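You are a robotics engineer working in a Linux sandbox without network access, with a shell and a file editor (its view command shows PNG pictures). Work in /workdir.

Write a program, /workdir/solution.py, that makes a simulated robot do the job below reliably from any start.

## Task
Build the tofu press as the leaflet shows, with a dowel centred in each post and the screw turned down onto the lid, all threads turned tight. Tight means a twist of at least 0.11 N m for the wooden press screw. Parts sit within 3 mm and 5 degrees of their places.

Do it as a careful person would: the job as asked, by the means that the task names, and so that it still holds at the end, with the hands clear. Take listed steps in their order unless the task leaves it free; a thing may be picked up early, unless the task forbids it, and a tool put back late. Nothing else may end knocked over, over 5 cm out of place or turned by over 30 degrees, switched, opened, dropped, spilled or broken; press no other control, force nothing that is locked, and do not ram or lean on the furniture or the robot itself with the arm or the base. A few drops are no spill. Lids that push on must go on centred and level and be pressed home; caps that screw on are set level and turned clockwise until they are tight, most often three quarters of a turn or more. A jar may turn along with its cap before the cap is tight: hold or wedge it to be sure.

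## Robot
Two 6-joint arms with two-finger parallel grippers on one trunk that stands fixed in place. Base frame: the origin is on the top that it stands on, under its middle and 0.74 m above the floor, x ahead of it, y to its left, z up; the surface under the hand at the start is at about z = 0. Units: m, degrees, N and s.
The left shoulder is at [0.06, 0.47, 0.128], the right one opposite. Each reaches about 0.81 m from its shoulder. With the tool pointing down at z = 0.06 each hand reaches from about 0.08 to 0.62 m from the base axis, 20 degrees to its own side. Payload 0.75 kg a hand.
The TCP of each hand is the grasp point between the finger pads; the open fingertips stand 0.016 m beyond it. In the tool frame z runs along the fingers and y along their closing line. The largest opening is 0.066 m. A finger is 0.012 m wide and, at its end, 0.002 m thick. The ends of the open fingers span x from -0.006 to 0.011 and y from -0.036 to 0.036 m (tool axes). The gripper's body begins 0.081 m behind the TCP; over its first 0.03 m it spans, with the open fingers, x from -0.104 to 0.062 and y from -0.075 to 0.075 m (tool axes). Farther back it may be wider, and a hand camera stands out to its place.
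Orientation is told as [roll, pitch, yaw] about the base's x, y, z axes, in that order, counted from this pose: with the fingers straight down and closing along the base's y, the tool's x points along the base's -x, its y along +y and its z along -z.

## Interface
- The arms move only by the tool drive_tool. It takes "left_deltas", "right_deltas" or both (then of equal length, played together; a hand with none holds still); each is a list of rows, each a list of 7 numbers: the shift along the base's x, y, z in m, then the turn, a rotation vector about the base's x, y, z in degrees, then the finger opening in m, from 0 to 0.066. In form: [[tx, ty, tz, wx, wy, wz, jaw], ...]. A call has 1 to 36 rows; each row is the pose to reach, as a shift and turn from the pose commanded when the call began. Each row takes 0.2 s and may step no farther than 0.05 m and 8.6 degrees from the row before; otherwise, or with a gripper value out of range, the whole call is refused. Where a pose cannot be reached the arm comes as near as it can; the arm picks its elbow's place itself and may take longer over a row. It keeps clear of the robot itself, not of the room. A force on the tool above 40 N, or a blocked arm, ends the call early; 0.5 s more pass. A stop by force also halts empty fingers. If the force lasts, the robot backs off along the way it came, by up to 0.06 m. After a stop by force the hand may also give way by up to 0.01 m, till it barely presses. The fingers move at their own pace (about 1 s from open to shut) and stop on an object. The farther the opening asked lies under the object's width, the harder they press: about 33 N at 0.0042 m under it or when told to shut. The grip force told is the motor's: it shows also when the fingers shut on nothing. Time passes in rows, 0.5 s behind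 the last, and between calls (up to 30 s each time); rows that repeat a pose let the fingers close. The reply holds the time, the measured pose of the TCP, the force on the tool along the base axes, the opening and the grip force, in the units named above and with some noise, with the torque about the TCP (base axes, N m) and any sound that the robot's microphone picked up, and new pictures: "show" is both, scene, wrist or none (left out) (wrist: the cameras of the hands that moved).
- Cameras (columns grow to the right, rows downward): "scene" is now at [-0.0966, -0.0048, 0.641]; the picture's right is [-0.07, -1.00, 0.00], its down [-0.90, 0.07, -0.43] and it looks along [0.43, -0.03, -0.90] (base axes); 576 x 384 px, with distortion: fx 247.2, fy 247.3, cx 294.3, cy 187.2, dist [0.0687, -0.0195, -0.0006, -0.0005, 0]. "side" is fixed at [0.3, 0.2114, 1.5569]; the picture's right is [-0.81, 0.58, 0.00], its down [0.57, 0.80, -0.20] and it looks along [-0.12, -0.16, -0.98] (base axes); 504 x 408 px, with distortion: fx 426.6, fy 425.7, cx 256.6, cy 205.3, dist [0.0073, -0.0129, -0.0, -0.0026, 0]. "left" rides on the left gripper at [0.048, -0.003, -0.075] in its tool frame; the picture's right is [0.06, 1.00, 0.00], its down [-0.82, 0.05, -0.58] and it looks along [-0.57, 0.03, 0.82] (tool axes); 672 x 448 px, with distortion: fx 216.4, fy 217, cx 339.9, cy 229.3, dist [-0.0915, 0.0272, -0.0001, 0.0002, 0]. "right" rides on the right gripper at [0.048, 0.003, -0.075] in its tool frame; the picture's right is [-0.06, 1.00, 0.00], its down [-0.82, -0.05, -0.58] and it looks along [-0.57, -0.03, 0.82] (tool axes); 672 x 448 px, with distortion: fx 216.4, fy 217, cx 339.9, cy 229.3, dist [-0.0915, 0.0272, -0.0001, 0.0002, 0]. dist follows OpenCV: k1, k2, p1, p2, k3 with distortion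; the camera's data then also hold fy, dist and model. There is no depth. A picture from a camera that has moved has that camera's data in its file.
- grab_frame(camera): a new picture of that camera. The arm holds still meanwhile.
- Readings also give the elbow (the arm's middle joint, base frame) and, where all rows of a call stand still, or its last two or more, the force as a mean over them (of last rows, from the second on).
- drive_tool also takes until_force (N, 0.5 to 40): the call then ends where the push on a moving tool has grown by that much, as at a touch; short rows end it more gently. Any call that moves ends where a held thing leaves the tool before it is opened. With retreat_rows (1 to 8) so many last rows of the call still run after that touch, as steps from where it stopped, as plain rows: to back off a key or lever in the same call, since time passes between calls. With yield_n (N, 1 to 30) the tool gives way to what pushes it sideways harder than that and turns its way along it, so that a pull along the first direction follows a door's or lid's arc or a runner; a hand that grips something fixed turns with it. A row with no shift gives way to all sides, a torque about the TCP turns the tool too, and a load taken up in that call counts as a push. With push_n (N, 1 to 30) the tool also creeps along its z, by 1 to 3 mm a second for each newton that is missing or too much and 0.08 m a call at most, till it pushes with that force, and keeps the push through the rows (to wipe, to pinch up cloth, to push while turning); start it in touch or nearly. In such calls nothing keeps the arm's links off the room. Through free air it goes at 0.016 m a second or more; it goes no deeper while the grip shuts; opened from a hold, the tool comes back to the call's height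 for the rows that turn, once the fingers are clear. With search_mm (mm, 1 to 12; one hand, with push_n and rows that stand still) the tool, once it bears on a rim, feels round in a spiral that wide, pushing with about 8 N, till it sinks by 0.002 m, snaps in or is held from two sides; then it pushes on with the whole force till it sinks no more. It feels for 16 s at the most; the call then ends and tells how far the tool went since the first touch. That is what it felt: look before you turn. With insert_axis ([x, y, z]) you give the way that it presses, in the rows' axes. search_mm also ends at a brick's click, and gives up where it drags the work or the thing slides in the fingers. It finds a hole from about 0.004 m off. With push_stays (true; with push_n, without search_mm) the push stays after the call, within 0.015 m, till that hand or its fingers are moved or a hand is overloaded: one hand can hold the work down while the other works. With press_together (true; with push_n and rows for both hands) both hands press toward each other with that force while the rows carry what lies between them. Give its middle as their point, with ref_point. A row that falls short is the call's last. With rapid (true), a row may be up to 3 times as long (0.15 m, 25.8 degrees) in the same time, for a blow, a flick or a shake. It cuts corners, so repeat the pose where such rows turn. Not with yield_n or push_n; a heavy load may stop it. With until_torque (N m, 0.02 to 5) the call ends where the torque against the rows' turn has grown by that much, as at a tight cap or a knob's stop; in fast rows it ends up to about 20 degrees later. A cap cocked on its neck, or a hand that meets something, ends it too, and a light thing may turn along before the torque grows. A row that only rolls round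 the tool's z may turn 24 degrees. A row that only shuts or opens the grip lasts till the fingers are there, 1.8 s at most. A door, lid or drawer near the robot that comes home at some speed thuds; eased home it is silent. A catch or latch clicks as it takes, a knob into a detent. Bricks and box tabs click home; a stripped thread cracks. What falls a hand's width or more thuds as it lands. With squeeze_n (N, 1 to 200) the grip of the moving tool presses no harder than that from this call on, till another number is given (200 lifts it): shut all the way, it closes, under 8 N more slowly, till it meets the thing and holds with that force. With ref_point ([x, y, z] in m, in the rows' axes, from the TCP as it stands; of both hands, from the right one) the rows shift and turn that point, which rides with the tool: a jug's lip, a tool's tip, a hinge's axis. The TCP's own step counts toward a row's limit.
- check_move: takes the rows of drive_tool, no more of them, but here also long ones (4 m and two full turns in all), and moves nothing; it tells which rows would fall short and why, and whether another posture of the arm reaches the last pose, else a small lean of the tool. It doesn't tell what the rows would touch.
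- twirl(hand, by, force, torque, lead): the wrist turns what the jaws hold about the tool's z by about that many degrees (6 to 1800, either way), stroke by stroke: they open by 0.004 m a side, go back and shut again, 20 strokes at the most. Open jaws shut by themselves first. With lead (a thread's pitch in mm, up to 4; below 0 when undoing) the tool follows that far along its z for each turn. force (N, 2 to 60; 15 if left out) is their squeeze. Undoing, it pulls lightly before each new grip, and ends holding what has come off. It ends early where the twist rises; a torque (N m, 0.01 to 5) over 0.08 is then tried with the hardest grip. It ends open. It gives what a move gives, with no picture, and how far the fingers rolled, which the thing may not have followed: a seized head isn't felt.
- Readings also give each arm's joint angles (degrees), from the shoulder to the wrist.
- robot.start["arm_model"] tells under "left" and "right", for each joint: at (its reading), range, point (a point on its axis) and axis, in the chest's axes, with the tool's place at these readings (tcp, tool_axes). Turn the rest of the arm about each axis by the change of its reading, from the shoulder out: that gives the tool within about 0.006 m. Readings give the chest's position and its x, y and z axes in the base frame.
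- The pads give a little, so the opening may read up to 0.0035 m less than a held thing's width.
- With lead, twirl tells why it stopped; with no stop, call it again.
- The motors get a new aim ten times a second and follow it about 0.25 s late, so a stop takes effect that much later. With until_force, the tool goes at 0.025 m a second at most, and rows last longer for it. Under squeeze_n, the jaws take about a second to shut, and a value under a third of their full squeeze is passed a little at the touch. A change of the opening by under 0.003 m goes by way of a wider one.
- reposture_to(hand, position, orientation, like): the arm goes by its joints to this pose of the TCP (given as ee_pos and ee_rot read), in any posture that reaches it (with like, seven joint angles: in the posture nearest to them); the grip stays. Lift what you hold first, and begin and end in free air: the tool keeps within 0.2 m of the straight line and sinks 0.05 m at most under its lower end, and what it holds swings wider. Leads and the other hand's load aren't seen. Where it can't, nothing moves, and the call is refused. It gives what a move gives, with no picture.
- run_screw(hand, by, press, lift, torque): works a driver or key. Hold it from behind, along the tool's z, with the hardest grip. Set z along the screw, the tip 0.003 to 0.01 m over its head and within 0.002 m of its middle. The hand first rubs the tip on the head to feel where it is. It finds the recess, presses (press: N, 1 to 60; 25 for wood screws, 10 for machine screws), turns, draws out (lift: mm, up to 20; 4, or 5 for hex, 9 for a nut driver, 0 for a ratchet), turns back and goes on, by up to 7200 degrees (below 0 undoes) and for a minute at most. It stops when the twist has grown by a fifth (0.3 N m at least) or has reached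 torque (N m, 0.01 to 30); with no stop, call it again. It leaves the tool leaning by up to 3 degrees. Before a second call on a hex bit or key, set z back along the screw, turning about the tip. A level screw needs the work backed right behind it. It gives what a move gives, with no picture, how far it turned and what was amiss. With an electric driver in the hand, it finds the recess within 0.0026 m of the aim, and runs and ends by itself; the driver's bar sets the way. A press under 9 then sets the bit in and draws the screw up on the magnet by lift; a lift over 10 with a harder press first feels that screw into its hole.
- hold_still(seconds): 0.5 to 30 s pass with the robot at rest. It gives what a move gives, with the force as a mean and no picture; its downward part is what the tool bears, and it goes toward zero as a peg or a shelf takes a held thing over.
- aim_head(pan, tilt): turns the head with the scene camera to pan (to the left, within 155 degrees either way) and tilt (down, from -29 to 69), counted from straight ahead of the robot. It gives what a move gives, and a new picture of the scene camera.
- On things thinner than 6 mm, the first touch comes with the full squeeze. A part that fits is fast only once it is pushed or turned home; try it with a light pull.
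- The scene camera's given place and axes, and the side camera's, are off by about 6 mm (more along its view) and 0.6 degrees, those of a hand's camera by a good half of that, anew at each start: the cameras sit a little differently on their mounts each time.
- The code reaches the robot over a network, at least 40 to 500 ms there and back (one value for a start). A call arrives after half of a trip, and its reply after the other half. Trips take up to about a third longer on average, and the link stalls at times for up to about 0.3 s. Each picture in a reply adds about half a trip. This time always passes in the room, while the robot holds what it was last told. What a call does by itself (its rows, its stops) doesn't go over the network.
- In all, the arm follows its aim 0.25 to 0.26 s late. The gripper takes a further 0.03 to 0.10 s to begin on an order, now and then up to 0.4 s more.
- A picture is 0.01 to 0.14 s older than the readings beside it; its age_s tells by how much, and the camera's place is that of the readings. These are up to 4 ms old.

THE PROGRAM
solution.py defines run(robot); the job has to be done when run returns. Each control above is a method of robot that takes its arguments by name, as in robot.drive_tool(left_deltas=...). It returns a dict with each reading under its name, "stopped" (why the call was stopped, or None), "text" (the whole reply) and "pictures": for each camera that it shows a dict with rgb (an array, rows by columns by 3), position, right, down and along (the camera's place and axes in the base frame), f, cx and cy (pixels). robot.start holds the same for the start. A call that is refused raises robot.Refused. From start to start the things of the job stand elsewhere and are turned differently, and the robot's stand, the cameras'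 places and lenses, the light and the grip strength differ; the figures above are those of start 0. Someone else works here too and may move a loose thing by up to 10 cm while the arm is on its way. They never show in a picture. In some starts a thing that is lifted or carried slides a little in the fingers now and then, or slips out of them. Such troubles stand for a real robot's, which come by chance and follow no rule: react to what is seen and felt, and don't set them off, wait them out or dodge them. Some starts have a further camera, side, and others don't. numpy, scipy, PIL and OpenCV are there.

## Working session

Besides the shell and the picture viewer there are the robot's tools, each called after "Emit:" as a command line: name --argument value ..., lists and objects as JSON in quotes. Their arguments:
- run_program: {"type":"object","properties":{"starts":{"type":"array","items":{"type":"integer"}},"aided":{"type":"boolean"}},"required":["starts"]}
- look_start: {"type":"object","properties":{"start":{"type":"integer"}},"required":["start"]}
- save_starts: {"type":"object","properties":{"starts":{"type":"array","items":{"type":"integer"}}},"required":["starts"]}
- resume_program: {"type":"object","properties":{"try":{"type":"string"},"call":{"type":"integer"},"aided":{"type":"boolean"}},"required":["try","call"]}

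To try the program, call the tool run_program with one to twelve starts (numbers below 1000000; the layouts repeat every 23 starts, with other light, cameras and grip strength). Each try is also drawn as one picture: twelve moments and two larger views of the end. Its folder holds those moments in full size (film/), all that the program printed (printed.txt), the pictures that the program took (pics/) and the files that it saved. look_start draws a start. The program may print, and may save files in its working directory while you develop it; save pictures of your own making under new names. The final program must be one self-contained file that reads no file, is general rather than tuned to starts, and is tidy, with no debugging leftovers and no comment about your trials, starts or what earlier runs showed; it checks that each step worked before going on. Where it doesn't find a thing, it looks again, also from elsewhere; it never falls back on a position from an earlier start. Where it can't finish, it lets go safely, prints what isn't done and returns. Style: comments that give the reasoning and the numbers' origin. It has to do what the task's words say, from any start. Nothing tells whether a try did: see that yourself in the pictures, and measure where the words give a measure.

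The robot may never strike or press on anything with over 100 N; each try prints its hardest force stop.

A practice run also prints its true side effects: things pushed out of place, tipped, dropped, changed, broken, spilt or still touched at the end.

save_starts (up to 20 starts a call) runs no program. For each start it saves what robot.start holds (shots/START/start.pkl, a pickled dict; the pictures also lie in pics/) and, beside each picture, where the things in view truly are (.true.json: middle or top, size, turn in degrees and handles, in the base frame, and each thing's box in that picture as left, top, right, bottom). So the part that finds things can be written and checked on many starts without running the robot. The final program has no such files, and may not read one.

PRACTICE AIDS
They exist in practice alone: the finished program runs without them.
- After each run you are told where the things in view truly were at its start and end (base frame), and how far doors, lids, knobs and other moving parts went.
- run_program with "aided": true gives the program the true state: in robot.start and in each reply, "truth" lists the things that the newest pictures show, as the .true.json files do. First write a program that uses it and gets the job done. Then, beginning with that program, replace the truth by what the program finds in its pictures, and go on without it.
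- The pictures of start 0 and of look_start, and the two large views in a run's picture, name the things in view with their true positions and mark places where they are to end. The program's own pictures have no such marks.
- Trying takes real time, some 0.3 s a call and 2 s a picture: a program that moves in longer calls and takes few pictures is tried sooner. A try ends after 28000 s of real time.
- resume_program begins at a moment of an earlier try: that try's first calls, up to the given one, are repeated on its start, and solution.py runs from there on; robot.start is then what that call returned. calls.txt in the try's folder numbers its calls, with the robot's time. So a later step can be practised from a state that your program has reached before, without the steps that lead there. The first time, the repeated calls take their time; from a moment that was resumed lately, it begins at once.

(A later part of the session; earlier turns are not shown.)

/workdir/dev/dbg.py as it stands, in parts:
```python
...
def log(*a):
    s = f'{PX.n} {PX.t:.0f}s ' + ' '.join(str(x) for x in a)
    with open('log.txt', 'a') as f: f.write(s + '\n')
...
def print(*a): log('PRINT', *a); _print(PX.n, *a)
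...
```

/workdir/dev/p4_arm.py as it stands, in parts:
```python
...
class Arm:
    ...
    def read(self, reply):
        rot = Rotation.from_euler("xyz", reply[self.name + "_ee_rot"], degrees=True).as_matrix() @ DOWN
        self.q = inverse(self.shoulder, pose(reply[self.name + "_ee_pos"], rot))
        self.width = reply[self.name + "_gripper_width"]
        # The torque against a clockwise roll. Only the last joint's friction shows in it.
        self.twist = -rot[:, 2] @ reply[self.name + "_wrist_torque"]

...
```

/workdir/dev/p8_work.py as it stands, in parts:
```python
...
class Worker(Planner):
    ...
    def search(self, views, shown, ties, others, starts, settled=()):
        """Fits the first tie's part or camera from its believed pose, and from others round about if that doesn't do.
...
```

View /workdir/tmp/a.png

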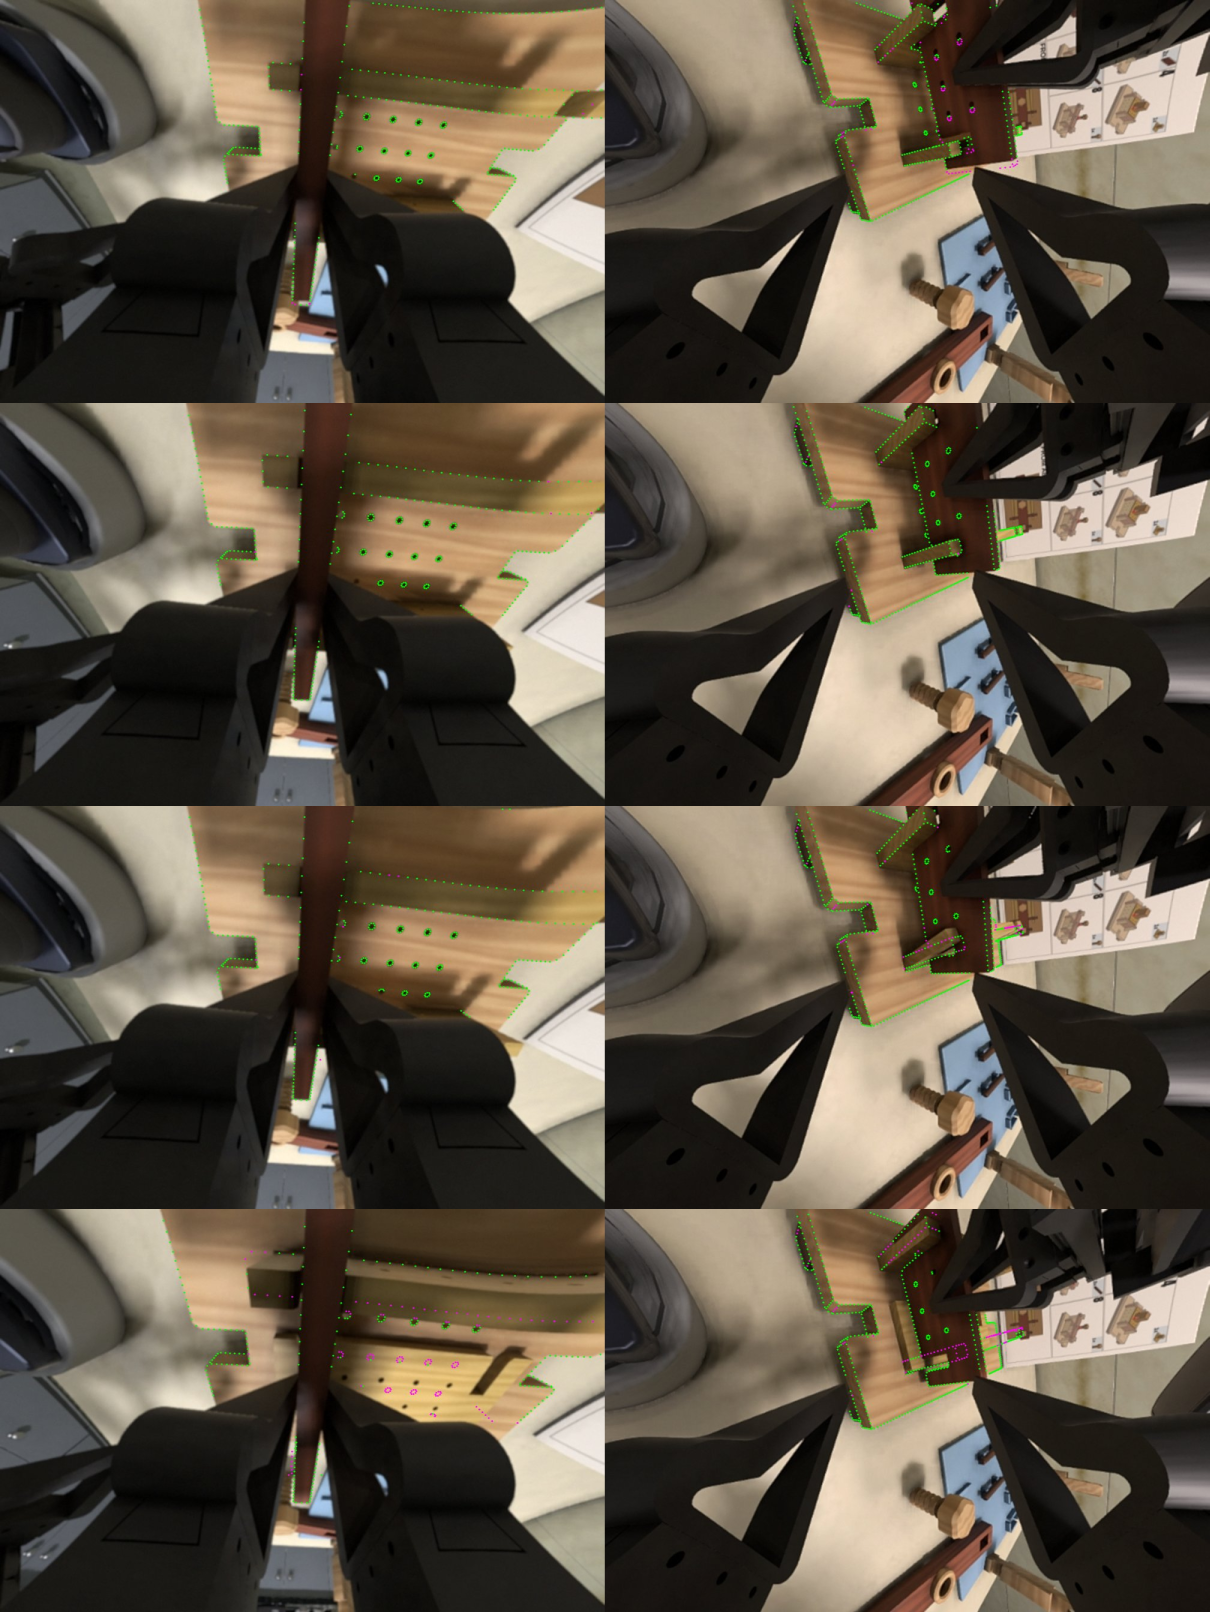

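```bash
cd /workdir && cat dev/p8_work.py
```

```text
# ---------------------------------------------------------------- looking, taking and letting go

# The left hand's survey: the camera's place, the spot of the table that it looks at, and the heading of the picture's
# top in degrees. The right hand's is its mirror image. Together they show every spot of the table from several sides.
SURVEY = [((0.30, 0.16, 0.38), (0.30, 0.02), -90), ((0.42, 0.20, 0.36), (0.30, 0.06), -150),
          ((0.30, 0.36, 0.36), (0.30, 0.08), -90), ((0.17, 0.18, 0.36), (0.30, 0.05), 0),
          ((0.20, 0.25, 0.38), (0.15, 0.22), 0), ((0.20, 0.36, 0.38), (0.20, 0.27), -90),
          ((0.27, 0.38, 0.40), (0.32, 0.33), 0), ((0.38, 0.30, 0.38), (0.52, 0.32), 0),
          ((0.44, 0.44, 0.34), (0.44, 0.36), -90), ((0.30, 0.50, 0.38), (0.32, 0.46), -90)]
# Right fits reach a quality of 0.7 to 0.9, wrong ones stay under 0.56.
DOUBTFUL, FOUND, SURE = 0.45, 0.56, 0.72


def gaze(arm, eye, spot, heading):
    """The tool's pose that shows a spot in the upper half of the picture, clear of the fingers."""
    sight, level = unit(np.subtract(spot, eye)), turn(heading * Z) @ X
    across = -unit(level - sight * (level @ sight))
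    rot = np.c_[across, np.cross(sight, across), sight] @ turn(8 * DEG * Y)
    return pose(eye - rot @ arm.mount[:3, 3], rot)


def hand_body(arm, T):
    """A gripper as something that hides things from the other hand's camera."""
    own = hand_balls(arm.width) * 1e3
    return Body(T, block_shape(*([(c - 0.9 * ball[3], c + 0.9 * ball[3]) for c in ball[:3]] for ball in own)))


def about(point, deviations):
    """The covariance of a pose whose deviations are given for a point that lies this far from its origin."""
    lever = np.eye(6)
    lever[:3, 3:] = skew(point)
    return lever @ np.diag(deviations ** 2) @ lever.T


class Worker(Planner):
    """Keeps the planner's picture of the table true, and moves parts."""

    def __init__(self, robot):
        super().__init__(robot)
        self.robot, self.surveys, self.tried = robot, 0, None

    def other(self, arm):
        return self.arms[arm is self.arms[0]]

    def go(self, arm, T):
        arm.swing(self.route(arm, arm.joints_for(T)))

    def park(self, *arms):
        for arm in arms or self.arms:
            arm.jaw = arm.jaw if arm.held else OPEN
            home = pose([0.33, 0.44 * arm.side, 0.32], DOWN)
            if norm(gap(arm.tool, home)[:3]) > 0.02:
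                self.go(arm, home)

    def survey(self):
        """Pictures of the whole table, and from them the place of everything."""
        views = []
        self.park()
        for arm in self.arms:
            for eye, spot, heading in SURVEY:
                # A later survey looks from a little elsewhere, where there is room for that.
                jitters = self.chance.uniform(-0.02, 0.02, (5 * (self.surveys > 0), 3))
                mirror = np.array([1, arm.side, 1])
                tools = [gaze(arm, eye * mirror + jitter, (*spot, 0.03) * mirror, heading * arm.side * DEG)
                         for jitter in [*jitters, 0]]
                q = arm.joints_for(np.array(tools))
                good = (self.clearance(arm, q, OPEN) > 0.03) & (leeway(q) > 0)
                try:
                    self.go(arm, tools[np.r_[good[:-1], True].argmax()])
                    views.append(arm.look())
                except Trouble as trouble:
                    print("a picture is left out:", trouble)
            self.park(arm)
        self.surveys += 1
        if self.base.T is None:
            self.calibrate(views)
        else:
            self.find_press(views)
        self.find_all(views)

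    def calibrate(self, views):
        """Sets up the arms' and the cameras' models from the first pictures; the base is the pattern for that."""
        for arm in self.arms:
            own = [view for view in views if view.arm is arm]
            if not own:
                raise Trouble(f"the {arm.name} hand has no pictures")
            find_mount(arm, own[1::3] or own)
            arm.white = table_colour(own)
        for view in views:
            view.place()
        base = Body(None, self.base.shape)
        good = calibrate(self.arms, views, base)
        log("survey", [sum(view.arm is arm for view in good) for arm in self.arms], base.T is not None and base.T[:3, 3] * 1e3)  #DBG
        if any(sum(view.arm is arm for view in good) < 2 for arm in self.arms):
            raise Trouble("the base isn't seen well enough")
        self.base.T = base.T

    def find_press(self, views):
        """Finds the base again with all that sits in it: where it was, or else where the most wood is."""
        base, parts, believed, found = self.base, self.fitted(), self.base.T, []
        grid = table_grid((0, 0.6), (-0.4, 0.4), 0.04, 0.004)
        tally = votes(views, grid.reshape(-1, 3))
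        # The table beside a tall press looks like wood from some sides, so it takes three quarters of the votes.
        wood = np.clip((4 * tally[:, :BLUE].sum(1) - 3 * tally.sum(1)) / (tally.sum(1) + 0.3), -1, 1)
        guess = best_rectangle(wood.reshape(grid.shape[:2]), grid, (0.13, 0.085), np.arange(0, 180, 6) * DEG)[1]
        guess = guess @ pose(rot=math.pi * Z * (guess[:3, 0] @ believed[:3, 0] < 0))

        def fit_from(T, views, reaches):
            self.put_base(T)
            for view in views:
                view.place()
            ties = [Link(view) for view in views] + [Tie(part, base, part.seat, spread(1, 0.7)) for part in parts]
            return Fit(views, [base] + parts, ties + [resting(base, 0.02)], reaches=reaches)

        for start in [believed, guess] + [None] * 12:
            start = nudged(T, self.chance.normal(size=6) * spread(7, 3)) if start is None else start
            found.append((fit_from(start, best_views(views, start[:3, 3], 8), (12, 6, 3, 2)).quality(base), base.T))
            quality, T = max(found, key=lambda pair: pair[0])
            if quality > SURE + 0.08:
                break
        log("survey again", len(found), round(quality, 2), T[:3, 3] * 1e3, round(yaw_of(T) / DEG, 1))  #DBG
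        if quality < FOUND:
            self.put_base(believed)
            raise Trouble("the base isn't found")
        fit_from(T, views, (6, 3, 2))
        self.put_base(base.T)

    def find_all(self, views):
        boards = [T @ pose(rot=math.pi * Z * (T[1, 0] > 0)) for T in find_boards(views)]
        self.boards = [Body(T, rack_board_shape() if T[1, 3] > 0 else cradle_board_shape()) for T in boards]
        self.leaflet = find_leaflet(views) or self.leaflet
        self.fixtures[1:] = self.boards + [self.leaflet] * bool(self.leaflet)
        known, hidden = [self.base] + [self.leaflet] * bool(self.leaflet), {}
        for part in sorted(self.parts, key=lambda part: part.seat is None):
            if part.T is not None:
                others = [body for body in [self.base] + self.parts if body.T is not None and body is not part]
                near = best_views(views, part.T[:3, 3], 6)
                sighting = Sighting(near, part.shape, part.T, others, spread(3, 2), (4, 2), exposed=0)
                log("again", part.name, round(sighting.quality, 2), mm(gap(sighting.T, part.T)))  #DBG
                if part.seat is None:
                    part.T = sighting.T if sighting.quality > FOUND + 0.05 else None
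                elif sighting.quality < 0.35:
                    hidden[part], part.T, part.seat = part.seat, None, None
                if part.T is not None:
                    known.append(part)
        missing = [part for part in self.parts if part.T is None]
        if missing:
            hull = Hull(views, (0, -0.64, 0.002), (0.72, 0.64, 0.2), known + self.fixtures[:1], self.leaflet)
            # Big parts first: what is left of the wood then shows the small ones.
            for part in sorted(missing, key=lambda part: -part.shape.size.max() - (part.name == "lid") / 15):
                sighting = best_sighting(views, part.shape, hull, known)
                log("found", part.name, sighting and (round(sighting.quality, 2), sighting.T[:3, 3] * 1e3, sighting.T[2, :3]))  #DBG
                if sighting and sighting.quality > FOUND:
                    part.T = sighting.T
                    known.append(part)
                    hull.clear(part)
                elif part in hidden:
                    # A fitted part that is nowhere else is still in the press, behind the others.
                    part.T, part.seat = self.base.T @ hidden[part], hidden[part]
        for part in self.loose():
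            part.level()

    def search(self, views, shown, ties, others, starts, settled=()):
        """Fits the first tie's part or camera from its believed pose, and from others round about if that doesn't do.

        What else is tied starts out moved along with it, but for what is settled. Returns the best fit's quality.
        """
        tie, moving, ties = ties[0], [tie.body for tie in ties], [*ties, *settled]
        bodies = [tie.body for tie in ties]
        believed, best = [body.T for body in bodies], (-1, None)
        frame = np.kron(np.eye(2), np.eye(3) if tie.parent is None else tie.parent.T[:3, :3])
        twists = self.chance.multivariate_normal(np.zeros(6), np.linalg.inv(tie.weight), starts) @ frame.T
        for k, twist in enumerate(twists):
            move = nudged(believed[0], twist * np.clip((k - 1) / 4, 0, 1.5)) @ inv(believed[0])
            for body, T in zip(bodies, believed):
                body.T = move @ T if body in moving else T
            fit = Fit(views, shown, ties, others, (12, 6, 3, 2) if k else (5, 3, 2))
            # What moves together agrees in any place, and so says nothing about the place.
            fit.edges = [edges for edges in fit.edges if (edges.view in moving) != (edges.body in moving)]
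            # A fit far from the belief has to be clearly better than a near one.
            miss = tie.miss()[0]
            merit = fit.quality() - 0.03 * math.sqrt(miss @ tie.weight @ miss)
            best = max(best, (merit, [body.T for body in bodies]), key=lambda pair: pair[0])
            if best[0] > SURE - 0.012 * k:
                break
        for body, T in zip(bodies, best[1] if best[0] > DOUBTFUL else believed):
            body.T = T
        self.starts, self.best = k, best[0]  #DBG
        return best[0]

    def spot(self, arm, part):
        """Finds a loose part in a new picture, relative to the hand that is about to take it."""
        before = part.T  #DBG
        view, tie = arm.look(), Tie(part, None, part.T, spread((5, 5, 2), (1.5, 1.5, 4)))
        others = self.solids(part, *self.fixtures)
        quality = self.search([view], [part], [tie], others, 24) * colour_share([view], part, others, 0.7)
        log("spot", part.name, round(quality, 2), mm(gap(part.T, before))); show("spot", [view], [part])  #DBG
        if quality < DOUBTFUL:
            part.T = None
            raise Trouble(f"the {part.name} isn't where it was")
        part.level()

    def grip_tie(self, arm, view):
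        """The pads set a held part's place along the closing line; across it the part may slide and swivel."""
        part, nominal, to_camera = arm.held, inv(arm.grasp.T), inv(arm.mount)
        slide = gap(part.grip @ pose(apply(arm.grasp.T, TIPS)), nominal @ pose(apply(arm.grasp.T, TIPS)))
        believed = pose(TIPS + slide[:3] * (1, 0, 1), slide[4] * Y) @ pose(-TIPS) @ nominal
        axes = np.kron(np.eye(2), to_camera[:3, :3])
        doubt = about(TIPS - believed[:3, 3], spread((3, 0.5, 3), (1, 3, 0.8)))
        return Tie(part, view, to_camera @ believed, axes @ doubt @ axes.T)

    def check_hold(self, arm):
        part = arm.held
        # The pads give, and splay towards the hand, so that the opening may read well under the part's width.
        if not max(arm.grasp.width - 0.009, 0.004) < arm.width < arm.grasp.width + 0.003:
            log("width", arm.width)  #DBG
            part.T, arm.held = part.T if part is self.base else None, None
            raise Trouble(f"the {part.name} isn't in the hand")
        part.T = arm.tool @ part.grip

    def see_grip(self, arm):
        """Finds how the part lies in the hand."""
        view, part = arm.look(), arm.held
        self.check_hold(arm)
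        self.search([view], [part], [self.grip_tie(arm, view)], [], 16)
        log("grip", part.name, round(self.best, 2), mm(gap(inv(arm.tool) @ part.T, part.grip)), arm.width); show("grip", [view], [part])  #DBG
        part.grip = inv(arm.tool) @ part.T

    def measure(self, arm, *watchers, unsure=(), swivel=0):
        """Fits the press, and the part in the hand if any, to new pictures; the poses are relative to this arm's hand.

        A watcher is placed by the press, a held part by its own hand's camera, and that hand by all that shows
        it against the press. Then all is fitted together. Unsure parts only hide things. The press may have
        turned about the fingers by `swivel` degrees. Returns the pictures.
        """
        base, parts = self.base, [part for part in self.fitted() if part not in unsure]
        press, held, views = [base] + parts, [arm.held] * bool(arm.held), [arm.look()]
        self.put_base(base.T)

        def camera_tie(view):
            doubt = about(base.T[:3, 3] - view.T[:3, 3], spread((5, 5, 2.5), (0.8, 0.8, 1.5)))
            return Tie(view, None, view.T, doubt + about((arm.tool - view.T)[:3, 3], spread(0, (0, 0, swivel))))

        if held:
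            self.check_hold(arm)
        for watcher in watchers:
            view = watcher.look()
            view.T, view.screens = nudged(view.T, watcher.bias), [hand_body(arm, arm.tool)]
            quality = self.search([view], press, [camera_tie(view)], [*held, *unsure], 30)
            log("  fit watcher", round(quality, 2), self.starts, mm(gap(view.T, watcher.tool @ watcher.mount)))  #DBG
            if quality > FOUND:
                views.append(view)
            else: show("lost", [view], press)  #DBG
        own = views[0]
        grips = [self.grip_tie(arm, own) for _ in held]
        if held:
            self.search([own], held, grips, press, 16)
            log("  fit held", round(self.best, 2), self.starts, mm(gap(inv(arm.tool) @ arm.held.T, arm.held.grip)))  #DBG
        placed = [Tie(view, None, view.T, spread(4, 1)) for view in views[1:]]
        quality = self.search(views, press + held, [camera_tie(own)] + grips, unsure, 30, placed)
        log("  fit own", round(quality, 2), self.starts, mm(gap(own.T, arm.tool @ arm.mount)))  #DBG
        if quality < DOUBTFUL:
            show("lost", views, press + held)  #DBG
            raise Trouble("the press isn't where it was")
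        back = arm.tool @ arm.mount @ inv(own.T)
        for body in [*press, *held, *unsure, *views]:
            body.T = back @ body.T
        level = pose([*base.T[:2, 3], 0.02], yaw_of(base.T) * Z)
        ties = [Tie(base, None, level, spread((3, 3, 2), (0.6, 0.6, 1)))]
        ties += [Tie(view, None, view.T, spread(4, 1)) for view in views[1:]]
        ties += [Tie(part, base, part.seat, spread((1, 1, 0.7), 0.7)) for part in parts]
        # A part that is home has little play. Without this, poor views of it would add up their errors.
        ties += [Tie(part, base, part.place, spread(1.5, 1.5)) for part in parts
                 if part.name not in ("dowel", "screw") and norm(gap(part.seat, part.place)[:3]) < 0.004]
        fit = Fit(views, press + held, ties + grips, unsure, (4, 2))
        log("  fit", *[f"{b.name[:5]} {fit.quality(b):.2f}/" + "+".join(str(int(fit.support(b, v)[1])) for v in views) for b in press + held]); show("fit", views, press + held)  #DBG
        if fit.quality() < FOUND:
            raise Trouble("the pictures of the press don't agree")
        for view in views[1:]:
            view.arm.bias = gap(level @ inv(base.T) @ view.T, view.arm.tool @ view.arm.mount)
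        for part in parts:
            part.seat = inv(base.T) @ part.T
        for part in held:
            part.grip = inv(arm.tool) @ part.T
        return views

    def inspect(self, part, arm, *watchers):
        """Finds how a part that has just been let go sits in the press."""
        views = self.measure(arm, *watchers, unsure=[part])
        part.T, others = self.base.T @ part.seat, self.solids(part, *self.fixtures)
        quality = self.search(views, [part], [Tie(part, None, part.T, spread(2, 2))], others, 16)
        quality *= colour_share(views, part, others, 0.7)
        part.level()
        part.seat = inv(self.base.T) @ part.T
        log("SEAT", part.name, round(quality, 2), mm(gap(inv(part.place) @ part.seat, np.eye(4))), truth(self, part)); show("seat", views, [part] + others)  #DBG
        if quality < DOUBTFUL:
            raise Trouble(f"the {part.name} isn't where it was let go")

    def watch(self, arm, part, grip, poses):
        """Puts the other hand where its camera best shows a part against the press, at the last of the poses through
        which this hand will take it. Returns the watchers: that hand or none."""
        press = [self.base] + [each for each in self.fitted() if each is not part]
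        watcher, T, tools = self.other(arm), poses[-1], []
        for bearing, rise, reach, roll, drop in itertools.product(range(0, 360, 20), (15, 30, 50), (0.17, 0.23),
                                                                  (0, -60, 60, -120, 120), (0, 0.5)):
            eye = T[:3, 3] + reach * turn(bearing * DEG * Z) @ turn(-rise * DEG * Y) @ X
            tools.append(gaze(watcher, eye, T[:3, 3] * (1, 1, 1 - drop), (bearing + 180 + roll) * DEG))
        q, now = watcher.joints_for(np.array(tools)), arm.q
        q = q[leeway(q) > 4 * DEG]
        working = [each @ inv(grip) @ pose(-back * Z) for each in poses for back in (0, arm.grasp.back)]
        for arm.q in [now, *arm.joints_for(np.array(working))]:
            q = q[self.clearance(watcher, q, OPEN) > 0.025] if len(q) else q
        arm.q = now
        moving = [Body(each, part.shape) for each in poses]
        q = q[distance(*balls(watcher, q, OPEN), moving) > 0.025] if len(q) else q

        def knowledge(view, tool):
            """What a camera would tell of the press and of the part."""
            view.T, bodies = tool @ view.arm.mount, press + moving[-1:]
            each = [Edges(view, body, bodies, 0).information(T[:3, 3]) for body in bodies]
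            return sum(each[:-1]) + np.diag(1 / spread(30, 10) ** 2), each[-1] + np.diag(1 / spread(30, 10) ** 2)

        def joined(a, b):
            return np.linalg.inv(np.linalg.inv(a) + np.linalg.inv(b))

        own, view = joined(*knowledge(copy.copy(arm.view), T @ inv(grip))), copy.copy(watcher.view)
        view.screens = [hand_body(arm, T @ inv(grip))]
        q = self.chance.permutation(q)[:90]
        # The doubt that a view leaves is how far, squared and on average, the part's points could be off.
        levers = np.array([np.c_[np.eye(3), -skew(point)] for point in part.shape.skin @ T[:3, :3].T])
        moment = np.einsum("nik,nil->kl", levers, levers) / len(levers)
        doubts = [np.trace(np.linalg.solve(0.3 * own + joined(*knowledge(view, watcher.tool_at(each))), moment))
                  for each in q]
        for k in np.argsort(doubts)[:4]:
            try:
                watcher.jaw, watcher.bias = OPEN, np.zeros(6)
                watcher.swing(self.route(watcher, q[k]))
                log("watch", len(q), round(doubts[k] ** 0.5 * 1e3, 2), q[k] / DEG)  #DBG
                return [watcher]
            except Trouble:
                pass
        return []

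    def take_hold(self, part, arm, grasp, see):
        """Goes to a part, finds it again from near by with `see`, and shuts the fingers on it."""
        arm.jaw, self.tried = grasp.opening, grasp
        self.go(arm, part.T @ grasp.T @ pose(-grasp.back * Z))
        for _ in range(3):
            see()
            if norm((inv(part.T @ grasp.T) @ arm.tool)[:2, 3]) < 0.005:
                break
            arm.line(part.T @ grasp.T @ pose(-grasp.back * Z))
        arm.line(part.T @ grasp.T @ pose(-0.022 * Z))
        see()
        arm.line(part.T @ grasp.T, 0.006)
        log("at grasp", part.name, mm(gap(inv(part.T @ grasp.T) @ arm.tool, np.eye(4))))  #DBG
        self.shut_on(part, arm, grasp)

    def shut_on(self, part, arm, grasp):
        arm.grasp = grasp
        arm.grip(0)
        arm.held, part.grip = part, inv(grasp.T)
        self.check_hold(arm)

    def pick(self, part, arm, grasp):
        def room(lift):
            q = arm.joints_for(shifted(arm.tool, lift)[None])
            return min(self.clearance(arm, q, arm.width, load=True)[0], leeway(q)[0] / 10)

        part.has_sat, part.place, self.least_room = False, None, LEAST_ROOM
        self.take_hold(part, arm, grasp, lambda: self.spot(arm, part))
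        arm.line(shifted(arm.tool, max(self.lifts(part, part.T), key=room)), 0.008)
        self.see_grip(arm)

    def carry(self, arm, T):
        self.go(arm, T @ inv(arm.held.grip))
        self.check_hold(arm)

    def steer(self, arm, T, pace=0.006, pressing=False):
        arm.line(T @ inv(arm.held.grip), pace, pressing)

    def let_go(self, arm, leave=True):
        part = arm.held
        arm.relax()
        arm.grip(arm.grasp.opening)
        part.T, arm.held = arm.tool @ part.grip, None
        if leave:
            arm.line(arm.tool @ pose(-arm.grasp.back * Z), 0.008)

    def set_down(self, arm, T):
        part = arm.held
        self.carry(arm, shifted(T, 0.03 * Z))
        self.see_grip(arm)
        self.steer(arm, shifted(T, -0.003 * Z))
        self.let_go(arm)
        part.T = T
        self.spot(arm, part)

    def put_away(self, arm):
        """Sets the held part down on a free spot near by, upright if it can be."""
        part = arm.held
        for stance in (np.eye(3), part.stance()):
            spots = list(itertools.islice(self.free_spots(part, stance), 200))
            ratings = [self.rate_resting(arm, [arm.grasp], part, T)[0] - 2 * norm(gap(T, part.T)[:3]) for T in spots]
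            if max(ratings, default=-np.inf) > -np.inf:
                return self.set_down(arm, spots[int(np.argmax(ratings))])
        raise Trouble(f"there is no room to set the {part.name} down")

    def lower(self, arm):
        """Lowers the held part straight onto whatever is under it, and lets go."""
        drops = np.arange(0, 0.4, 0.002)
        q = arm.joints_for(np.array([shifted(arm.tool, -drop * Z) for drop in drops]))
        free = (self.clearance(arm, q, arm.jaw, load=True) > 0) & (leeway(q) > 0)
        try:
            arm.line(shifted(arm.tool, -drops[free.argmin()] * Z), 0.006)
        finally:
            self.let_go(arm)

    def withdraw(self, arm):
        """Takes an empty hand out from between the things, the way its fingers point or else straight up."""
        if arm.jaw == 0:
            arm.grip(arm.grasp.opening)
        # Nothing on the table is as high as 0.24 m.
        ways = (-arm.tool[:3, 2], Z) if arm.tool[2, 3] < 0.27 else ()
        for back, way in itertools.product((BACK_OFF, BACK_OFF / 2), ways):
            T = shifted(arm.tool, back * way)
            path = arm.path_to(T)
            now, then = self.clearance(arm, np.array([arm.q, path[-1]]), arm.jaw)
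            if leeway(path).min() > -4 * DEG and then >= min(now, 0.02):
                return arm.line(T, 0.008)

    def drag(self, arm, grasp, poses):
        """Slides the base along poses, with the held side just eased off the table.

        Friction holds the soft arm back and twists the base in the pads, by up to 30 degrees. So it goes by stages of
        30 mm or 11 degrees, and the hand goes on by what is seen to be left.
        """
        base, press = self.base, [self.base] + self.fitted()

        def slide(goal):
            T = goal @ inv(base.T) @ arm.tool_at(arm.aim)
            if self.clearance(arm, arm.joints_for(T[None]), arm.width, press)[0] < 0.002:
                raise Trouble("there is no room for the hand")
            arm.line(T, 0.006, pressing=True)
            self.put_base(arm.tool @ base.grip)
            self.measure(arm, swivel=5)
            self.put_base(base.T)
            base.grip, miss = inv(arm.tool) @ base.T, gap(goal, base.T)
            log("  dragging", mm(miss), round(yaw_of(inv(base.grip) @ inv(grasp.T)) / DEG), arm.width)  #DBG
            return max(norm(miss[:3]) / 0.005, abs(miss[5]) / (2 * DEG))

        self.take_hold(base, arm, grasp, lambda: self.measure(arm))
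        self.put_base(base.T)
        arm.held, base.grip, arm.aim = None, inv(arm.tool) @ base.T, arm.joints_for(shifted(arm.tool, 0.0005 * Z))
        try:
            for goal, tolerance in [(T, 2.5) for T in poses[3:-2:3]] + [(poses[-1], 1)]:
                for _ in range(3):
                    if slide(goal) < tolerance:
                        break
        except Trouble as trouble:
            print("the base is let go early:", trouble)
        self.put_base(arm.tool @ base.grip)
        arm.relax()
        arm.grip(grasp.opening)
        arm.line(arm.tool @ pose(-BACK_OFF * Z), 0.008)
        self.measure(arm, swivel=5)
```

```bash
cd /workdir && cat dev/p3_fit.py dev/dbg.py; cat tmp/st.py
```

```text
# ---------------------------------------------------------------- fitting shapes to pictures

class Body:
    """Something with a pose that a fit may change: a part, a pair of fingers or a camera."""

    def __init__(self, T, shape=None):
        self.T, self.shape = T, shape

    def nudge(self, change):
        self.T = nudged(self.T, change)


class View(Body):
    """A picture with its camera; the pose's axes are the picture's right, its down and its line of sight."""

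    def __init__(self, picture):
        axes = np.array([picture["right"], picture["down"], picture["along"]], float).T
        super().__init__(pose(picture["position"], Rotation.from_matrix(axes).as_matrix()))
        self.rgb = np.ascontiguousarray(picture["rgb"][..., :3])
        self.focal = np.array([picture["f"], picture.get("fy", picture["f"])], float)
        self.centre = np.array([picture["cx"], picture["cy"]], float)
        self.dist = np.asarray(picture.get("dist", np.zeros(5)), float)
        self.size = np.array(self.rgb.shape[1::-1])
        self.hidden, self.screens = np.zeros(self.rgb.shape[:2], bool), []

    def project(self, points, slopes=False):
        """Pixels of points in the room and whether they are in the picture; also d(pixel)/d(point) if asked."""
        local = (points - self.T[:3, 3]) @ self.T[:3, :3]
        depth = np.maximum(local[..., 2], 1e-3)
        x, y = local[..., 0] / depth, local[..., 1] / depth
        k1, k2, p1, p2, k3 = self.dist
        # The lens polynomial folds back far outside the picture, so it is held constant there.
        r2 = np.minimum(x * x + y * y, 4.0 if k2 > 0 else 2.2)
        gain = 1 + r2 * (k1 + r2 * (k2 + r2 * k3))
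        pixels = np.stack([x * gain + 2 * p1 * x * y + p2 * (r2 + 2 * x * x),
                           y * gain + 2 * p2 * x * y + p1 * (r2 + 2 * y * y)], -1) * self.focal + self.centre
        inside = (local[..., 2] > 0.015) & (pixels > 3).all(-1) & (pixels < self.size - 4).all(-1)
        if not slopes:
            return pixels, inside
        rise = 2 * (k1 + 2 * k2 * r2)
        a, b, c = gain + rise * x * x, rise * x * y, gain + rise * y * y
        slope = np.stack([np.stack([a, b, -a * x - b * y], -1), np.stack([b, c, -b * x - c * y], -1)], -2)
        return pixels, inside, slope * self.focal[:, None] / depth[..., None, None] @ self.T[:3, :3].T

    def at(self, layer, pixels):
        """A per-pixel layer read at the nearest pixels."""
        u, v = (np.clip(pixels[..., k] + 0.5, 0, self.size[k] - 1).astype(int) for k in (0, 1))
        return layer[v, u]

    def sees(self, points, owner, bodies, margin=0.0012):
        """Which of the owner's points are in the picture with no other solid before them."""
        pixels, seen = self.project(points)
        seen &= ~self.at(self.hidden, pixels)
        for body in [*bodies, *self.screens]:
            index = np.flatnonzero(seen)
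            if len(index):
                seen[index] = ~blocked(self.T[:3, 3], points[index], body, -0.0004 if body is owner else margin)
        return seen


def blocked(eye, points, body, margin):
    """Which lines from the eye to the points pass through the body's boxes, grown by the margin."""
    start = (apply(inv(body.T), eye) - body.shape.centres).astype(np.float32)
    way = ((points - eye) @ body.T[:3, :3]).astype(np.float32)
    half = (body.shape.halves + margin).astype(np.float32)
    enter, leave = 0.0, 1.0
    for k in range(3):
        rate = 1 / (way[:, k, None] + 1e-9)
        t1, t2 = (-half[:, k] - start[:, k]) * rate, (half[:, k] - start[:, k]) * rate
        enter, leave = np.maximum(enter, np.minimum(t1, t2)), np.minimum(leave, np.maximum(t1, t2))
    return (enter < leave).any(1)


class Edges:
    """A body's edge points that one view should show, with the steps in colour found across each of them."""

    def __init__(self, view, body, bodies, reach):
        self.view, self.body = view, body
        shape, R = body.shape, body.T[:3, :3]
        sight = apply(inv(body.T), view.T[:3, 3]) - shape.points
        sight /= np.linalg.norm(sight, axis=1, keepdims=True)
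        a, b = (sight * shape.normal_a).sum(1), (sight * shape.normal_b).sum(1)
        # An edge shows where one of its faces does; a round part's only where just one of them does.
        index = np.flatnonzero(np.where(shape.smooth, a * b < 0, np.maximum(a, b) > 0.03))
        index = index[view.sees(apply(body.T, shape.points[index]), body, bodies)]
        pixels, _, slope = view.project(apply(body.T, shape.points[index]), True)
        along = (slope @ (shape.tangents[index] @ R.T)[..., None])[..., 0]
        length = np.linalg.norm(along, axis=1)
        along /= length[:, None] + 1e-9
        self.index, self.pixels, self.normals = index, pixels, along[:, ::-1] * [1, -1]
        # Points closer than 3 px share their pixels and count for less.
        self.share = np.minimum(length * shape.SPACING * 1e-3 / 3, 1)
        if len(index) == 0:
            self.offsets = self.strength = np.zeros((0, 1))
            return
        steps = np.arange(-reach - 2, reach + 3)
        grid = (pixels[:, None] + steps[:, None] * self.normals[:, None]).astype(np.float32)
        profile = sum(cv2.remap(view.rgb, grid + (k * along[:, None]).astype(np.float32), None, cv2.INTER_LINEAR,
                                borderMode=cv2.BORDER_REPLICATE).astype(np.float32) for k in (-1.5, -0.5, 0.5, 1.5)) / 4
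        step = (profile[:, 2:] - profile[:, :-2]) / 2
        grey = step.mean(2)
        # Grain and shade change mostly the brightness, so a change of hue weighs more.
        size = np.sqrt(grey ** 2 + 2 * ((step - grey[..., None]) ** 2).sum(2))
        left, mid, right = size[:, :-2], size[:, 1:-1], size[:, 2:]
        peak = (mid > left) & (mid >= right) & ~view.at(view.hidden, grid[:, 2:-2])
        self.offsets = steps[2:-2] + np.clip((left - right) / (2 * (left - 2 * mid + right) - 1e-6), -0.5, 0.5)
        # A step of 5 % of the brightness per pixel is a sure edge; grain and noise stay under half of that.
        contrast = mid / (profile[:, 2:-2].mean(2) + 30) / 0.05
        self.strength = peak * contrast ** 3 / (1 + contrast ** 3)

    def match(self, blur):
        """Each point's distance in pixels to the steps near it, its weight, and the distance's slope in the room."""
        points = apply(self.body.T, self.body.shape.points[self.index])
        pixels, _, slope = self.view.project(points, True)
        apart = self.offsets - ((pixels - self.pixels) * self.normals).sum(1)[:, None]
        odds = self.strength * np.exp(-0.5 * (apart / blur) ** 2)
        total = odds.sum(1)
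        return ((odds * apart).sum(1) / (total + 1e-9), self.share * total / (total + 0.15),
                (self.normals[:, None] @ slope)[:, 0], points)

    def information(self, origin):
        """How much these points would tell of a twist about the origin, were they all found to within a pixel."""
        _, _, slope, points = self.match(1)
        slope = np.c_[slope, np.cross(points - origin, slope)]
        return slope.T @ (self.share[:, None] * slope)

    def support(self, blur=0.9):
        """The share of the points that lie on an edge, and how many points there are."""
        count = self.share.sum()
        return (self.match(blur)[1].sum() * 1.15 / count if count else 0.0), count


class Tie:
    """A belief that a body has the pose T in another's frame (None: the room), with deviations along that frame."""

    def __init__(self, body, parent, T, deviations):
        self.body, self.parent, self.T = body, parent, T
        self.weight = np.diag(1 / deviations ** 2) if np.ndim(deviations) == 1 else np.linalg.inv(deviations)

    def miss(self):
        frame = np.eye(4) if self.parent is None else self.parent.T
        own = np.kron(np.eye(2), frame[:3, :3].T)
        other = -own
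        other[:3, 3:] = frame[:3, :3].T @ skew(self.body.T[:3, 3] - frame[:3, 3])
        return gap(inv(frame) @ self.body.T, self.T), [(self.body, own), (self.parent, other)]


class Fit:
    """Moves the tied bodies and cameras until the bodies' edges lie on the pictures' edges (Gauss-Newton).

    The search across each edge narrows from round to round; `others` only hide things.
    """

    def __init__(self, views, bodies, ties, others=(), reaches=(8, 4, 2)):
        self.ties, self.free = ties, list(dict.fromkeys(tie.body for tie in ties))
        self.slot = {body: slice(6 * k, 6 * k + 6) for k, body in enumerate(self.free)}
        solids = list(bodies) + list(others)
        for reach in reaches:
            self.edges = [Edges(view, body, solids, reach) for view in views for body in bodies
                          if view in self.slot or body in self.slot]
            self.edges = [edges for edges in self.edges if len(edges.index)]
            for blur in reach * np.array([0.6, 0.45, 0.35, 0.35]):
                self.step(max(blur, 0.8))

    def step(self, blur):
        size = 6 * len(self.free)
        normal, pull = np.zeros((size, size)), np.zeros(size)

        def add(terms, weigh, wanted):
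            terms = [(self.slot[body], slope) for body, slope in terms if body in self.slot]
            for rows, slope in terms:
                weighted = weigh(slope).T
                pull[rows] += weighted @ wanted
                for columns, other in terms:
                    normal[rows, columns] += weighted @ other

        for edges in self.edges:
            apart, weight, slope, points = edges.match(blur)
            # Neighbouring points err alike, hence a deviation well above a single step's.
            weight = weight[:, None] / (0.6 + 0.5 * blur) ** 2
            add([(body, sign * np.c_[slope, np.cross(points - body.T[:3, 3], slope)])
                 for body, sign in ((edges.body, 1), (edges.view, -1))], lambda s: weight * s, apart)
        for tie in self.ties:
            miss, terms = tie.miss()
            add(terms, lambda s: tie.weight @ s, -miss)
        change = np.linalg.solve(normal, pull)
        for body in self.free:
            body.nudge(change[self.slot[body]])

    def support(self, body=None, view=None):
        pairs = [edges.support() for edges in self.edges if body in (None, edges.body) and view in (None, edges.view)]
        count = sum(n for _, n in pairs)
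        return sum(share * n for share, n in pairs) / max(count, 1e-9), count

    def weakest(self, body):
        """The support for the body's place along the direction in which it has the least: a part slid along
        its length keeps its long edges on the picture's, but not its ends."""
        found, wanted = 1e-3 * np.eye(3), 1e-3 * np.eye(3)
        for edges in self.edges:
            if body in (None, edges.body):
                _, weight, slope, _ = edges.match(0.9)
                slope /= np.linalg.norm(slope, axis=1, keepdims=True)
                found += 1.15 * slope.T @ (weight[:, None] * slope)
                wanted += slope.T @ (edges.share[:, None] * slope)
        return float(np.linalg.eigvals(np.linalg.solve(wanted, found)).real.min())

    def quality(self, body=None):
        """From 0 to 1: how well a body's edges lie on the pictures', marked down where only few are in sight."""
        support, count = self.support(body)
        return (support + self.weakest(body)) / 2 * count / (count + 10) if count else 0.0


import pickle, time, os, traceback
np.set_printoptions(precision=2, suppress=True, linewidth=220)
class Proxy:
    def __init__(s, robot, n=0): s.__dict__.update(r=robot, n=n, t=0, start=robot.start, Refused=robot.Refused, last=None, seen={})
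    def __getattr__(s, name):
        def call(**kw):
            s.n += 1; o = getattr(s.r, name)(**kw); s.t = o.get('time_s', s.t); s.last = o
            if o.get('truth'): s.seen = {**{k: t for k, t in s.seen.items() if k[0] not in [x['name'] for x in o['truth']]}, **{(t['name'], i): t for i, t in enumerate(o['truth'])}}
            with open('replies.pkl', 'ab') as f: pickle.dump((s.n, name, {k: v for k, v in kw.items() if 'deltas' not in k}, {**o, 'pictures': {c: {**p, 'rgb': int(p['rgb'][::7, ::7, :3].sum())} for c, p in o.get('pictures', {}).items()}}), f)
            if o.get('stopped') or o.get('sound') or o.get('sounds'): log('   !', name, o.get('stopped'), o.get('sound'), o.get('sounds'))
            return o
        return call
PX = None; SHOWN = [0]
def log(*a):
    s = f'{PX.n} {PX.t:.0f}s ' + ' '.join(str(x) for x in a)
    with open('log.txt', 'a') as f: f.write(s + '\n')
def mm(t): return '[' + ' '.join(f'{x:.1f}' for x in t[:3] * 1e3) + ' | ' + ' '.join(f'{x:.1f}' for x in t[3:] / DEG) + ']'
def truth(job, part):
    things = PX.seen.values() if hasattr(PX, 'seen') else []
    b = [t for t in things if 'base' in t['name']]; own = [t for t in things if part.name.split()[-1] == t['name'].split()[-1] and part.name.split()[0] in t['name']]
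    if not b or not own: return ''
    B = pose(b[0]['centre'], b[0]['yaw'] * DEG * Z); B = B @ pose(rot=Z * math.pi * (B[:3, 0] @ job.base.T[:3, 0] < 0)); rel = (inv(job.base.T) @ part.T)[:3, 3]
    return 'err ' + str(np.round(min((rel - apply(inv(B), t['centre']) for t in own), key=norm) * 1e3, 1))
def show(tag, views, bodies):
    ims = []
    for v in views:
        im = v.rgb[..., ::-1]; im = cv2.convertScaleAbs(im, alpha=230 / np.percentile(im, 99)); im = cv2.resize(im, None, fx=1.5, fy=1.5, interpolation=cv2.INTER_CUBIC)
        for b in bodies:
            e = Edges(v, b, bodies, 2)
            if not len(e.index): continue
            for p, k in zip(e.pixels, e.match(0.9)[1] / e.share): cv2.circle(im, tuple(int(x) for x in ((p + 0.5) * 1.5 - 0.5) * 16), 14, (0, 255, 0) if k > 0.4 else (255, 0, 255), -1, cv2.LINE_AA, 4)
        ims.append(im)
    os.makedirs('ov', exist_ok=True); cv2.imwrite(f'ov/{PX.n:04d}_{tag}.jpg', np.hstack(ims), [1, 85])
_follow = Arm.follow
def follow(self, path, pressing=False, **stops):
    r = dict(n=PX.n, h=self.name, q0=self.q, c0=self.command, path=path[-3:], first=path[0], held=self.held and self.held.name, pressing=pressing); _follow(self, path, pressing, **stops); r.update(q=self.q, c=self.command)
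    with open('follow.pkl', 'ab') as f: pickle.dump(r, f)
Arm.follow = follow
class Pk(pickle.Pickler):
    def persistent_id(s, o):
        if o is PX: return 'robot'
        if isinstance(o, type) and o.__name__ in globals() and globals()[o.__name__] is o and o.__module__ == Pk.__module__: return 'c:' + o.__name__
        if isinstance(o, Step): return 's:' + o.name
        if isinstance(o, HandView): return 'none'
        for p in s.job.parts + [s.job.base]:
            if o is p.shape or o is p.grasps: return 'none'
class Un(pickle.Unpickler):
    def persistent_load(s, k): return None if k == 'none' else PX if k == 'robot' else globals()[k[2:]] if k[0] == 'c' else next(x for x in STEPS if x.name == k[2:])
def dump(job, file, *what):
    os.makedirs('st', exist_ok=True)
    with open(file, 'wb') as f: k = Pk(f); k.job = job; k.dump((job, *what))
def restore(file):
    job, tag, args = Un(open(file, 'rb')).load(); base, fresh = make_parts(); fresh['base'] = [base]; job.fixtures[0].shape = room_shape()
    job.least_room = LEAST_ROOM
    for b in job.boards: b.shape = rack_board_shape() if b.T[1, 3] > 0 else cradle_board_shape()
    for p in job.parts + [job.base]: p.shape, p.grasps, p.refits = fresh[p.name][0].shape, fresh[p.name][0].grasps, getattr(p, 'refits', 0)
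    for a in job.arms:
        a.shyness = getattr(a, 'shyness', 0)
        w, a.width = a.width, a.width if a.held else OPEN; a.view = HandView(a, pickle.load(open('/workdir/shots/0/start.pkl', 'rb'))['pictures'][a.name]); a.width = w
    return job, tag, args
def mark(job, tag, *args):
    log('MARK', tag); dump(job, f'st/{PX.n}.pkl', tag, args)
def traced(name):
    f = getattr(Worker, name)
    def g(self, *a, **k):
        if PX.r is not None: dump(self, f'st/{"i" if name == "inspect" else "m"}{PX.n}.pkl', name, a)
        return f(self, *a, **k)
    setattr(Worker, name, g)
for _n in ('measure', 'spot', 'see_grip', 'inspect'): traced(_n)
_print = print
def print(*a): log('PRINT', *a); _print(PX.n, *a)
def screw_truth(arm):
    if not PX.start.get('truth'): return ''
    if arm.twist > 0.11: arm.look()
    else: return ''
    return [(t['centre'], t['yaw']) for t in PX.last['truth'] if t['name'] in ('wooden press screw', 'tofu press base', 'press beam')]
OVERDO = ()
def overdo(job, arm, idle):
    if PX.start['left_ee_pos'][0] not in OVERDO: return
    for k in range(30):
        arm.wind(2 * DEG, 2 * DEG, PITCH); log('   over', round(arm.command[5] / DEG, 1), round(arm.q[5] / DEG, 1), round(arm.twist - idle, 3), screw_truth(arm))
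        if arm.aim[5] > 166 * DEG: break
AFTER = lambda job: None
def run(robot):
    global PX
    PX = Proxy(robot); t0 = time.process_time()
    try:
        if RESUME and robot.start['time_s'] > 1:
            PX.n = int(os.path.basename(RESUME)[:-4]); job, tag, args = restore(RESUME)
            if tag == 'carried': job.fit(*args)
        else: job = Builder(PX)
        job.build(); AFTER(job)
    except Exception:
        print(traceback.format_exc()[-900:])
    log('END cpu', round(time.process_time() - t0))
    _print(*open('log.txt').read().splitlines()[-1:], sep='\n')
import sys; sys.path.insert(0,'/workdir/tmp')
from mont import *
from sv import *
exec(compile(open('/workdir/solution.py').read(),'solution.py','exec'))
import builtins; print=builtins.print
def log(*a): print(*a)
_show=show
def loadall(f):
    out=[]
    with open(f,'rb') as h:
        while True:
            try: out.append(pickle.load(h))
            except EOFError: return out
_P={}
def picsof(run):
    if run not in _P:
        c=f'/workdir/runs/{run}/sums.pkl'
        if not os.path.exists(c): pickle.dump({int(cv2.imread(f)[::7,::7].sum()):f for f in glob.glob(f'/workdir/runs/{run}/pics/*.png')},open(c,'wb'))
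        _P[run]=pickle.load(open(c,'rb')),{r[0]:r for r in loadall(f'/workdir/runs/{run}/replies.pkl')}
    return _P[run]
class Replay:
    r=None;t=0
    def __init__(s,run,n): s.run,s.n=run,n
    def grab_frame(s,camera):
        s.n+=1; S,R=picsof(s.run); o=dict(R[s.n][3]); o['pictures']={c:{**p,'rgb':cv2.imread(S[p['rgb']])[...,::-1]} for c,p in o['pictures'].items()}; return o
def state(run,n,m=''):
    global PX
    PX=Replay(run,n); return restore(f'/workdir/runs/{run}/st/{m}{n}.pkl')
def replay(run,n):
    J,name,a=state(run,n,'m'); os.chdir('/workdir/tmp'); return J,a,getattr(J,name)(*a)
```

```bash
cd /workdir/tmp && cat > h5.py <<'EOF'
import glob,re,sys,collections
import numpy as np
for run in sys.argv[1:]:
  for f in sorted(glob.glob(f'/workdir/runs/{run}_*/log.txt')):
    L=open(f).read().replace('np.float64','').splitlines()
    out=[]
    for i,l in enumerate(L):
        if '  off [' in l and 'err' in l:
            e=np.array([float(x) for x in re.search(r'err \[([^\]]*)\]',l).group(1).split()])
            fit=L[i-1]; q=re.findall(r'(\S+)\s+(\d\.\d\d)/',fit)
            if not q: continue
            name,qq=q[-1]
            if np.abs(e).max()>2.2 or float(qq)<0.55: out.append(f"{l.split()[0]}:{name}:{qq}:{np.abs(e).max():.1f}")
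    print(f.split('/')[-2],' '.join(out)[:260])
EOF
python3 h5.py 031 030 029 2>&1 | tail -30
```

```text
031_start108 483:dowel:0.72:2.3 487:dowel:0.69:3.1 503:dowel:0.73:2.7 535:dowel:0.70:2.8
031_start109 419:dowel:0.73:2.7 554:screw:0.79:2.3
031_start110 179:short:0.45:4.2 183:short:0.48:3.7 408:short:0.45:3.0 784:dowel:0.47:0.8
031_start111 503:beam:0.81:2.3 583:dowel:0.66:2.3 591:dowel:0.53:0.5 642:dowel:0.63:3.1 888:dowel:0.54:0.4
031_start112 610:dowel:0.44:1.0 692:screw:0.70:2.5 814:dowel:0.49:3.4 817:dowel:0.45:4.2 822:dowel:0.44:3.8 840:dowel:0.53:5.3 843:dowel:0.43:6.3 849:dowel:0.52:3.7 855:dowel:0.57:3.8 909:dowel:0.52:0.7 915:dowel:0.53:1.6
031_start113 370:beam:0.87:2.7 373:beam:0.87:2.5 376:beam:0.86:2.3 406:dowel:0.76:2.4 496:dowel:0.71:7.1 539:screw:0.74:2.3 691:dowel:0.50:1.0
031_start114 445:beam:0.82:2.7 449:beam:0.83:3.0 456:beam:0.83:2.9 459:beam:0.83:2.6 465:beam:0.80:2.3 591:dowel:0.71:2.8 600:dowel:0.79:2.9 616:dowel:0.51:7.6 619:dowel:0.49:6.8 625:dowel:0.49:7.1 631:dowel:0.51:7.5 637:dowel:0.53:7.1 653:dowel:0.46:3.0 692:dowel:0.72:2.4
031_start115 352:post:0.45:13.7 356:post:0.47:13.5 363:post:0.51:12.4 538:dowel:0.52:1.2
030_start100 439:beam:0.78:3.4
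030_start101 445:beam:0.83:2.4 599:dowel:0.43:1.2 604:dowel:0.61:2.3 789:dowel:0.50:0.7
030_start102 391:beam:0.83:2.5 434:dowel:0.76:3.3 473:dowel:0.43:0.5 567:screw:0.75:2.4
030_start103 
030_start104 
030_start105 415:dowel:0.80:2.3 454:dowel:0.44:0.5 508:dowel:0.66:7.4 680:dowel:0.42:2.5 683:dowel:0.47:1.0 687:dowel:0.41:0.7
030_start106 610:dowel:0.74:3.0 783:dowel:0.52:1.8 792:dowel:0.63:2.5 798:dowel:0.62:2.5 804:dowel:0.63:2.5
030_start107 437:dowel:0.68:2.7 474:dowel:0.47:1.2 561:dowel:0.48:0.9 569:dowel:0.47:1.9 730:dowel:0.53:0.7 738:dowel:0.43:1.0
029_start27 461:beam:0.87:2.4 510:dowel:0.58:6.0 555:dowel:0.46:5.7 646:dowel:0.63:6.3 649:dowel:0.60:6.2 654:dowel:0.74:5.2 657:dowel:0.75:3.5 660:dowel:0.70:3.4 705:screw:0.68:3.0 709:screw:0.57:3.1 716:screw:0.60:3.9
029_start47 368:post:0.71:2.3 510:dowel:0.49:0.6 515:dowel:0.49:1.2 520:dowel:0.49:1.7 523:dowel:0.43:1.5 545:dowel:0.37:3.4 549:dowel:0.72:2.3 556:dowel:0.66:6.0 560:dowel:0.63:3.1 566:dowel:0.64:4.2
029_start48 696:dowel:0.80:2.4 706:dowel:0.78:2.3 734:dowel:0.71:2.5 792:dowel:0.43:0.5 962:dowel:0.51:1.5
029_start50 340:post:0.68:2.3 348:post:0.67:2.7 498:beam:0.85:2.7 504:beam:0.84:2.4 626:dowel:0.55:4.1
029_start51 503:beam:0.77:2.4 511:beam:0.86:2.5 548:dowel:0.69:2.8 552:dowel:0.69:3.1 578:dowel:0.58:4.4 581:dowel:0.45:1.5 705:dowel:0.78:5.3 711:dowel:0.54:0.8 824:screw:0.59:2.3 946:dowel:0.36:5.2 949:dowel:0.37:4.5
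029_start52 652:beam:0.84:2.5 752:dowel:0.63:3.5 781:dowel:0.63:2.5 833:dowel:0.48:0.2 899:dowel:0.50:1.9 1075:dowel:0.51:0.6 1103:dowel:0.33:6.2 1106:dowel:0.40:9.9 1112:dowel:0.51:12.3 1118:dowel:0.59:14.4 1124:dowel:0.52:10.9 1143:dowel:0.52:1.4 1146:dowel:0.41:1.4 115
029_start55 744:beam:0.83:2.3 751:beam:0.87:2.5 754:beam:0.87:2.4 757:beam:0.86:2.3 888:dowel:0.54:2.7 893:dowel:0.53:1.9
029_start68 674:beam:0.80:2.9 882:dowel:0.60:4.3 917:dowel:0.54:2.5
```

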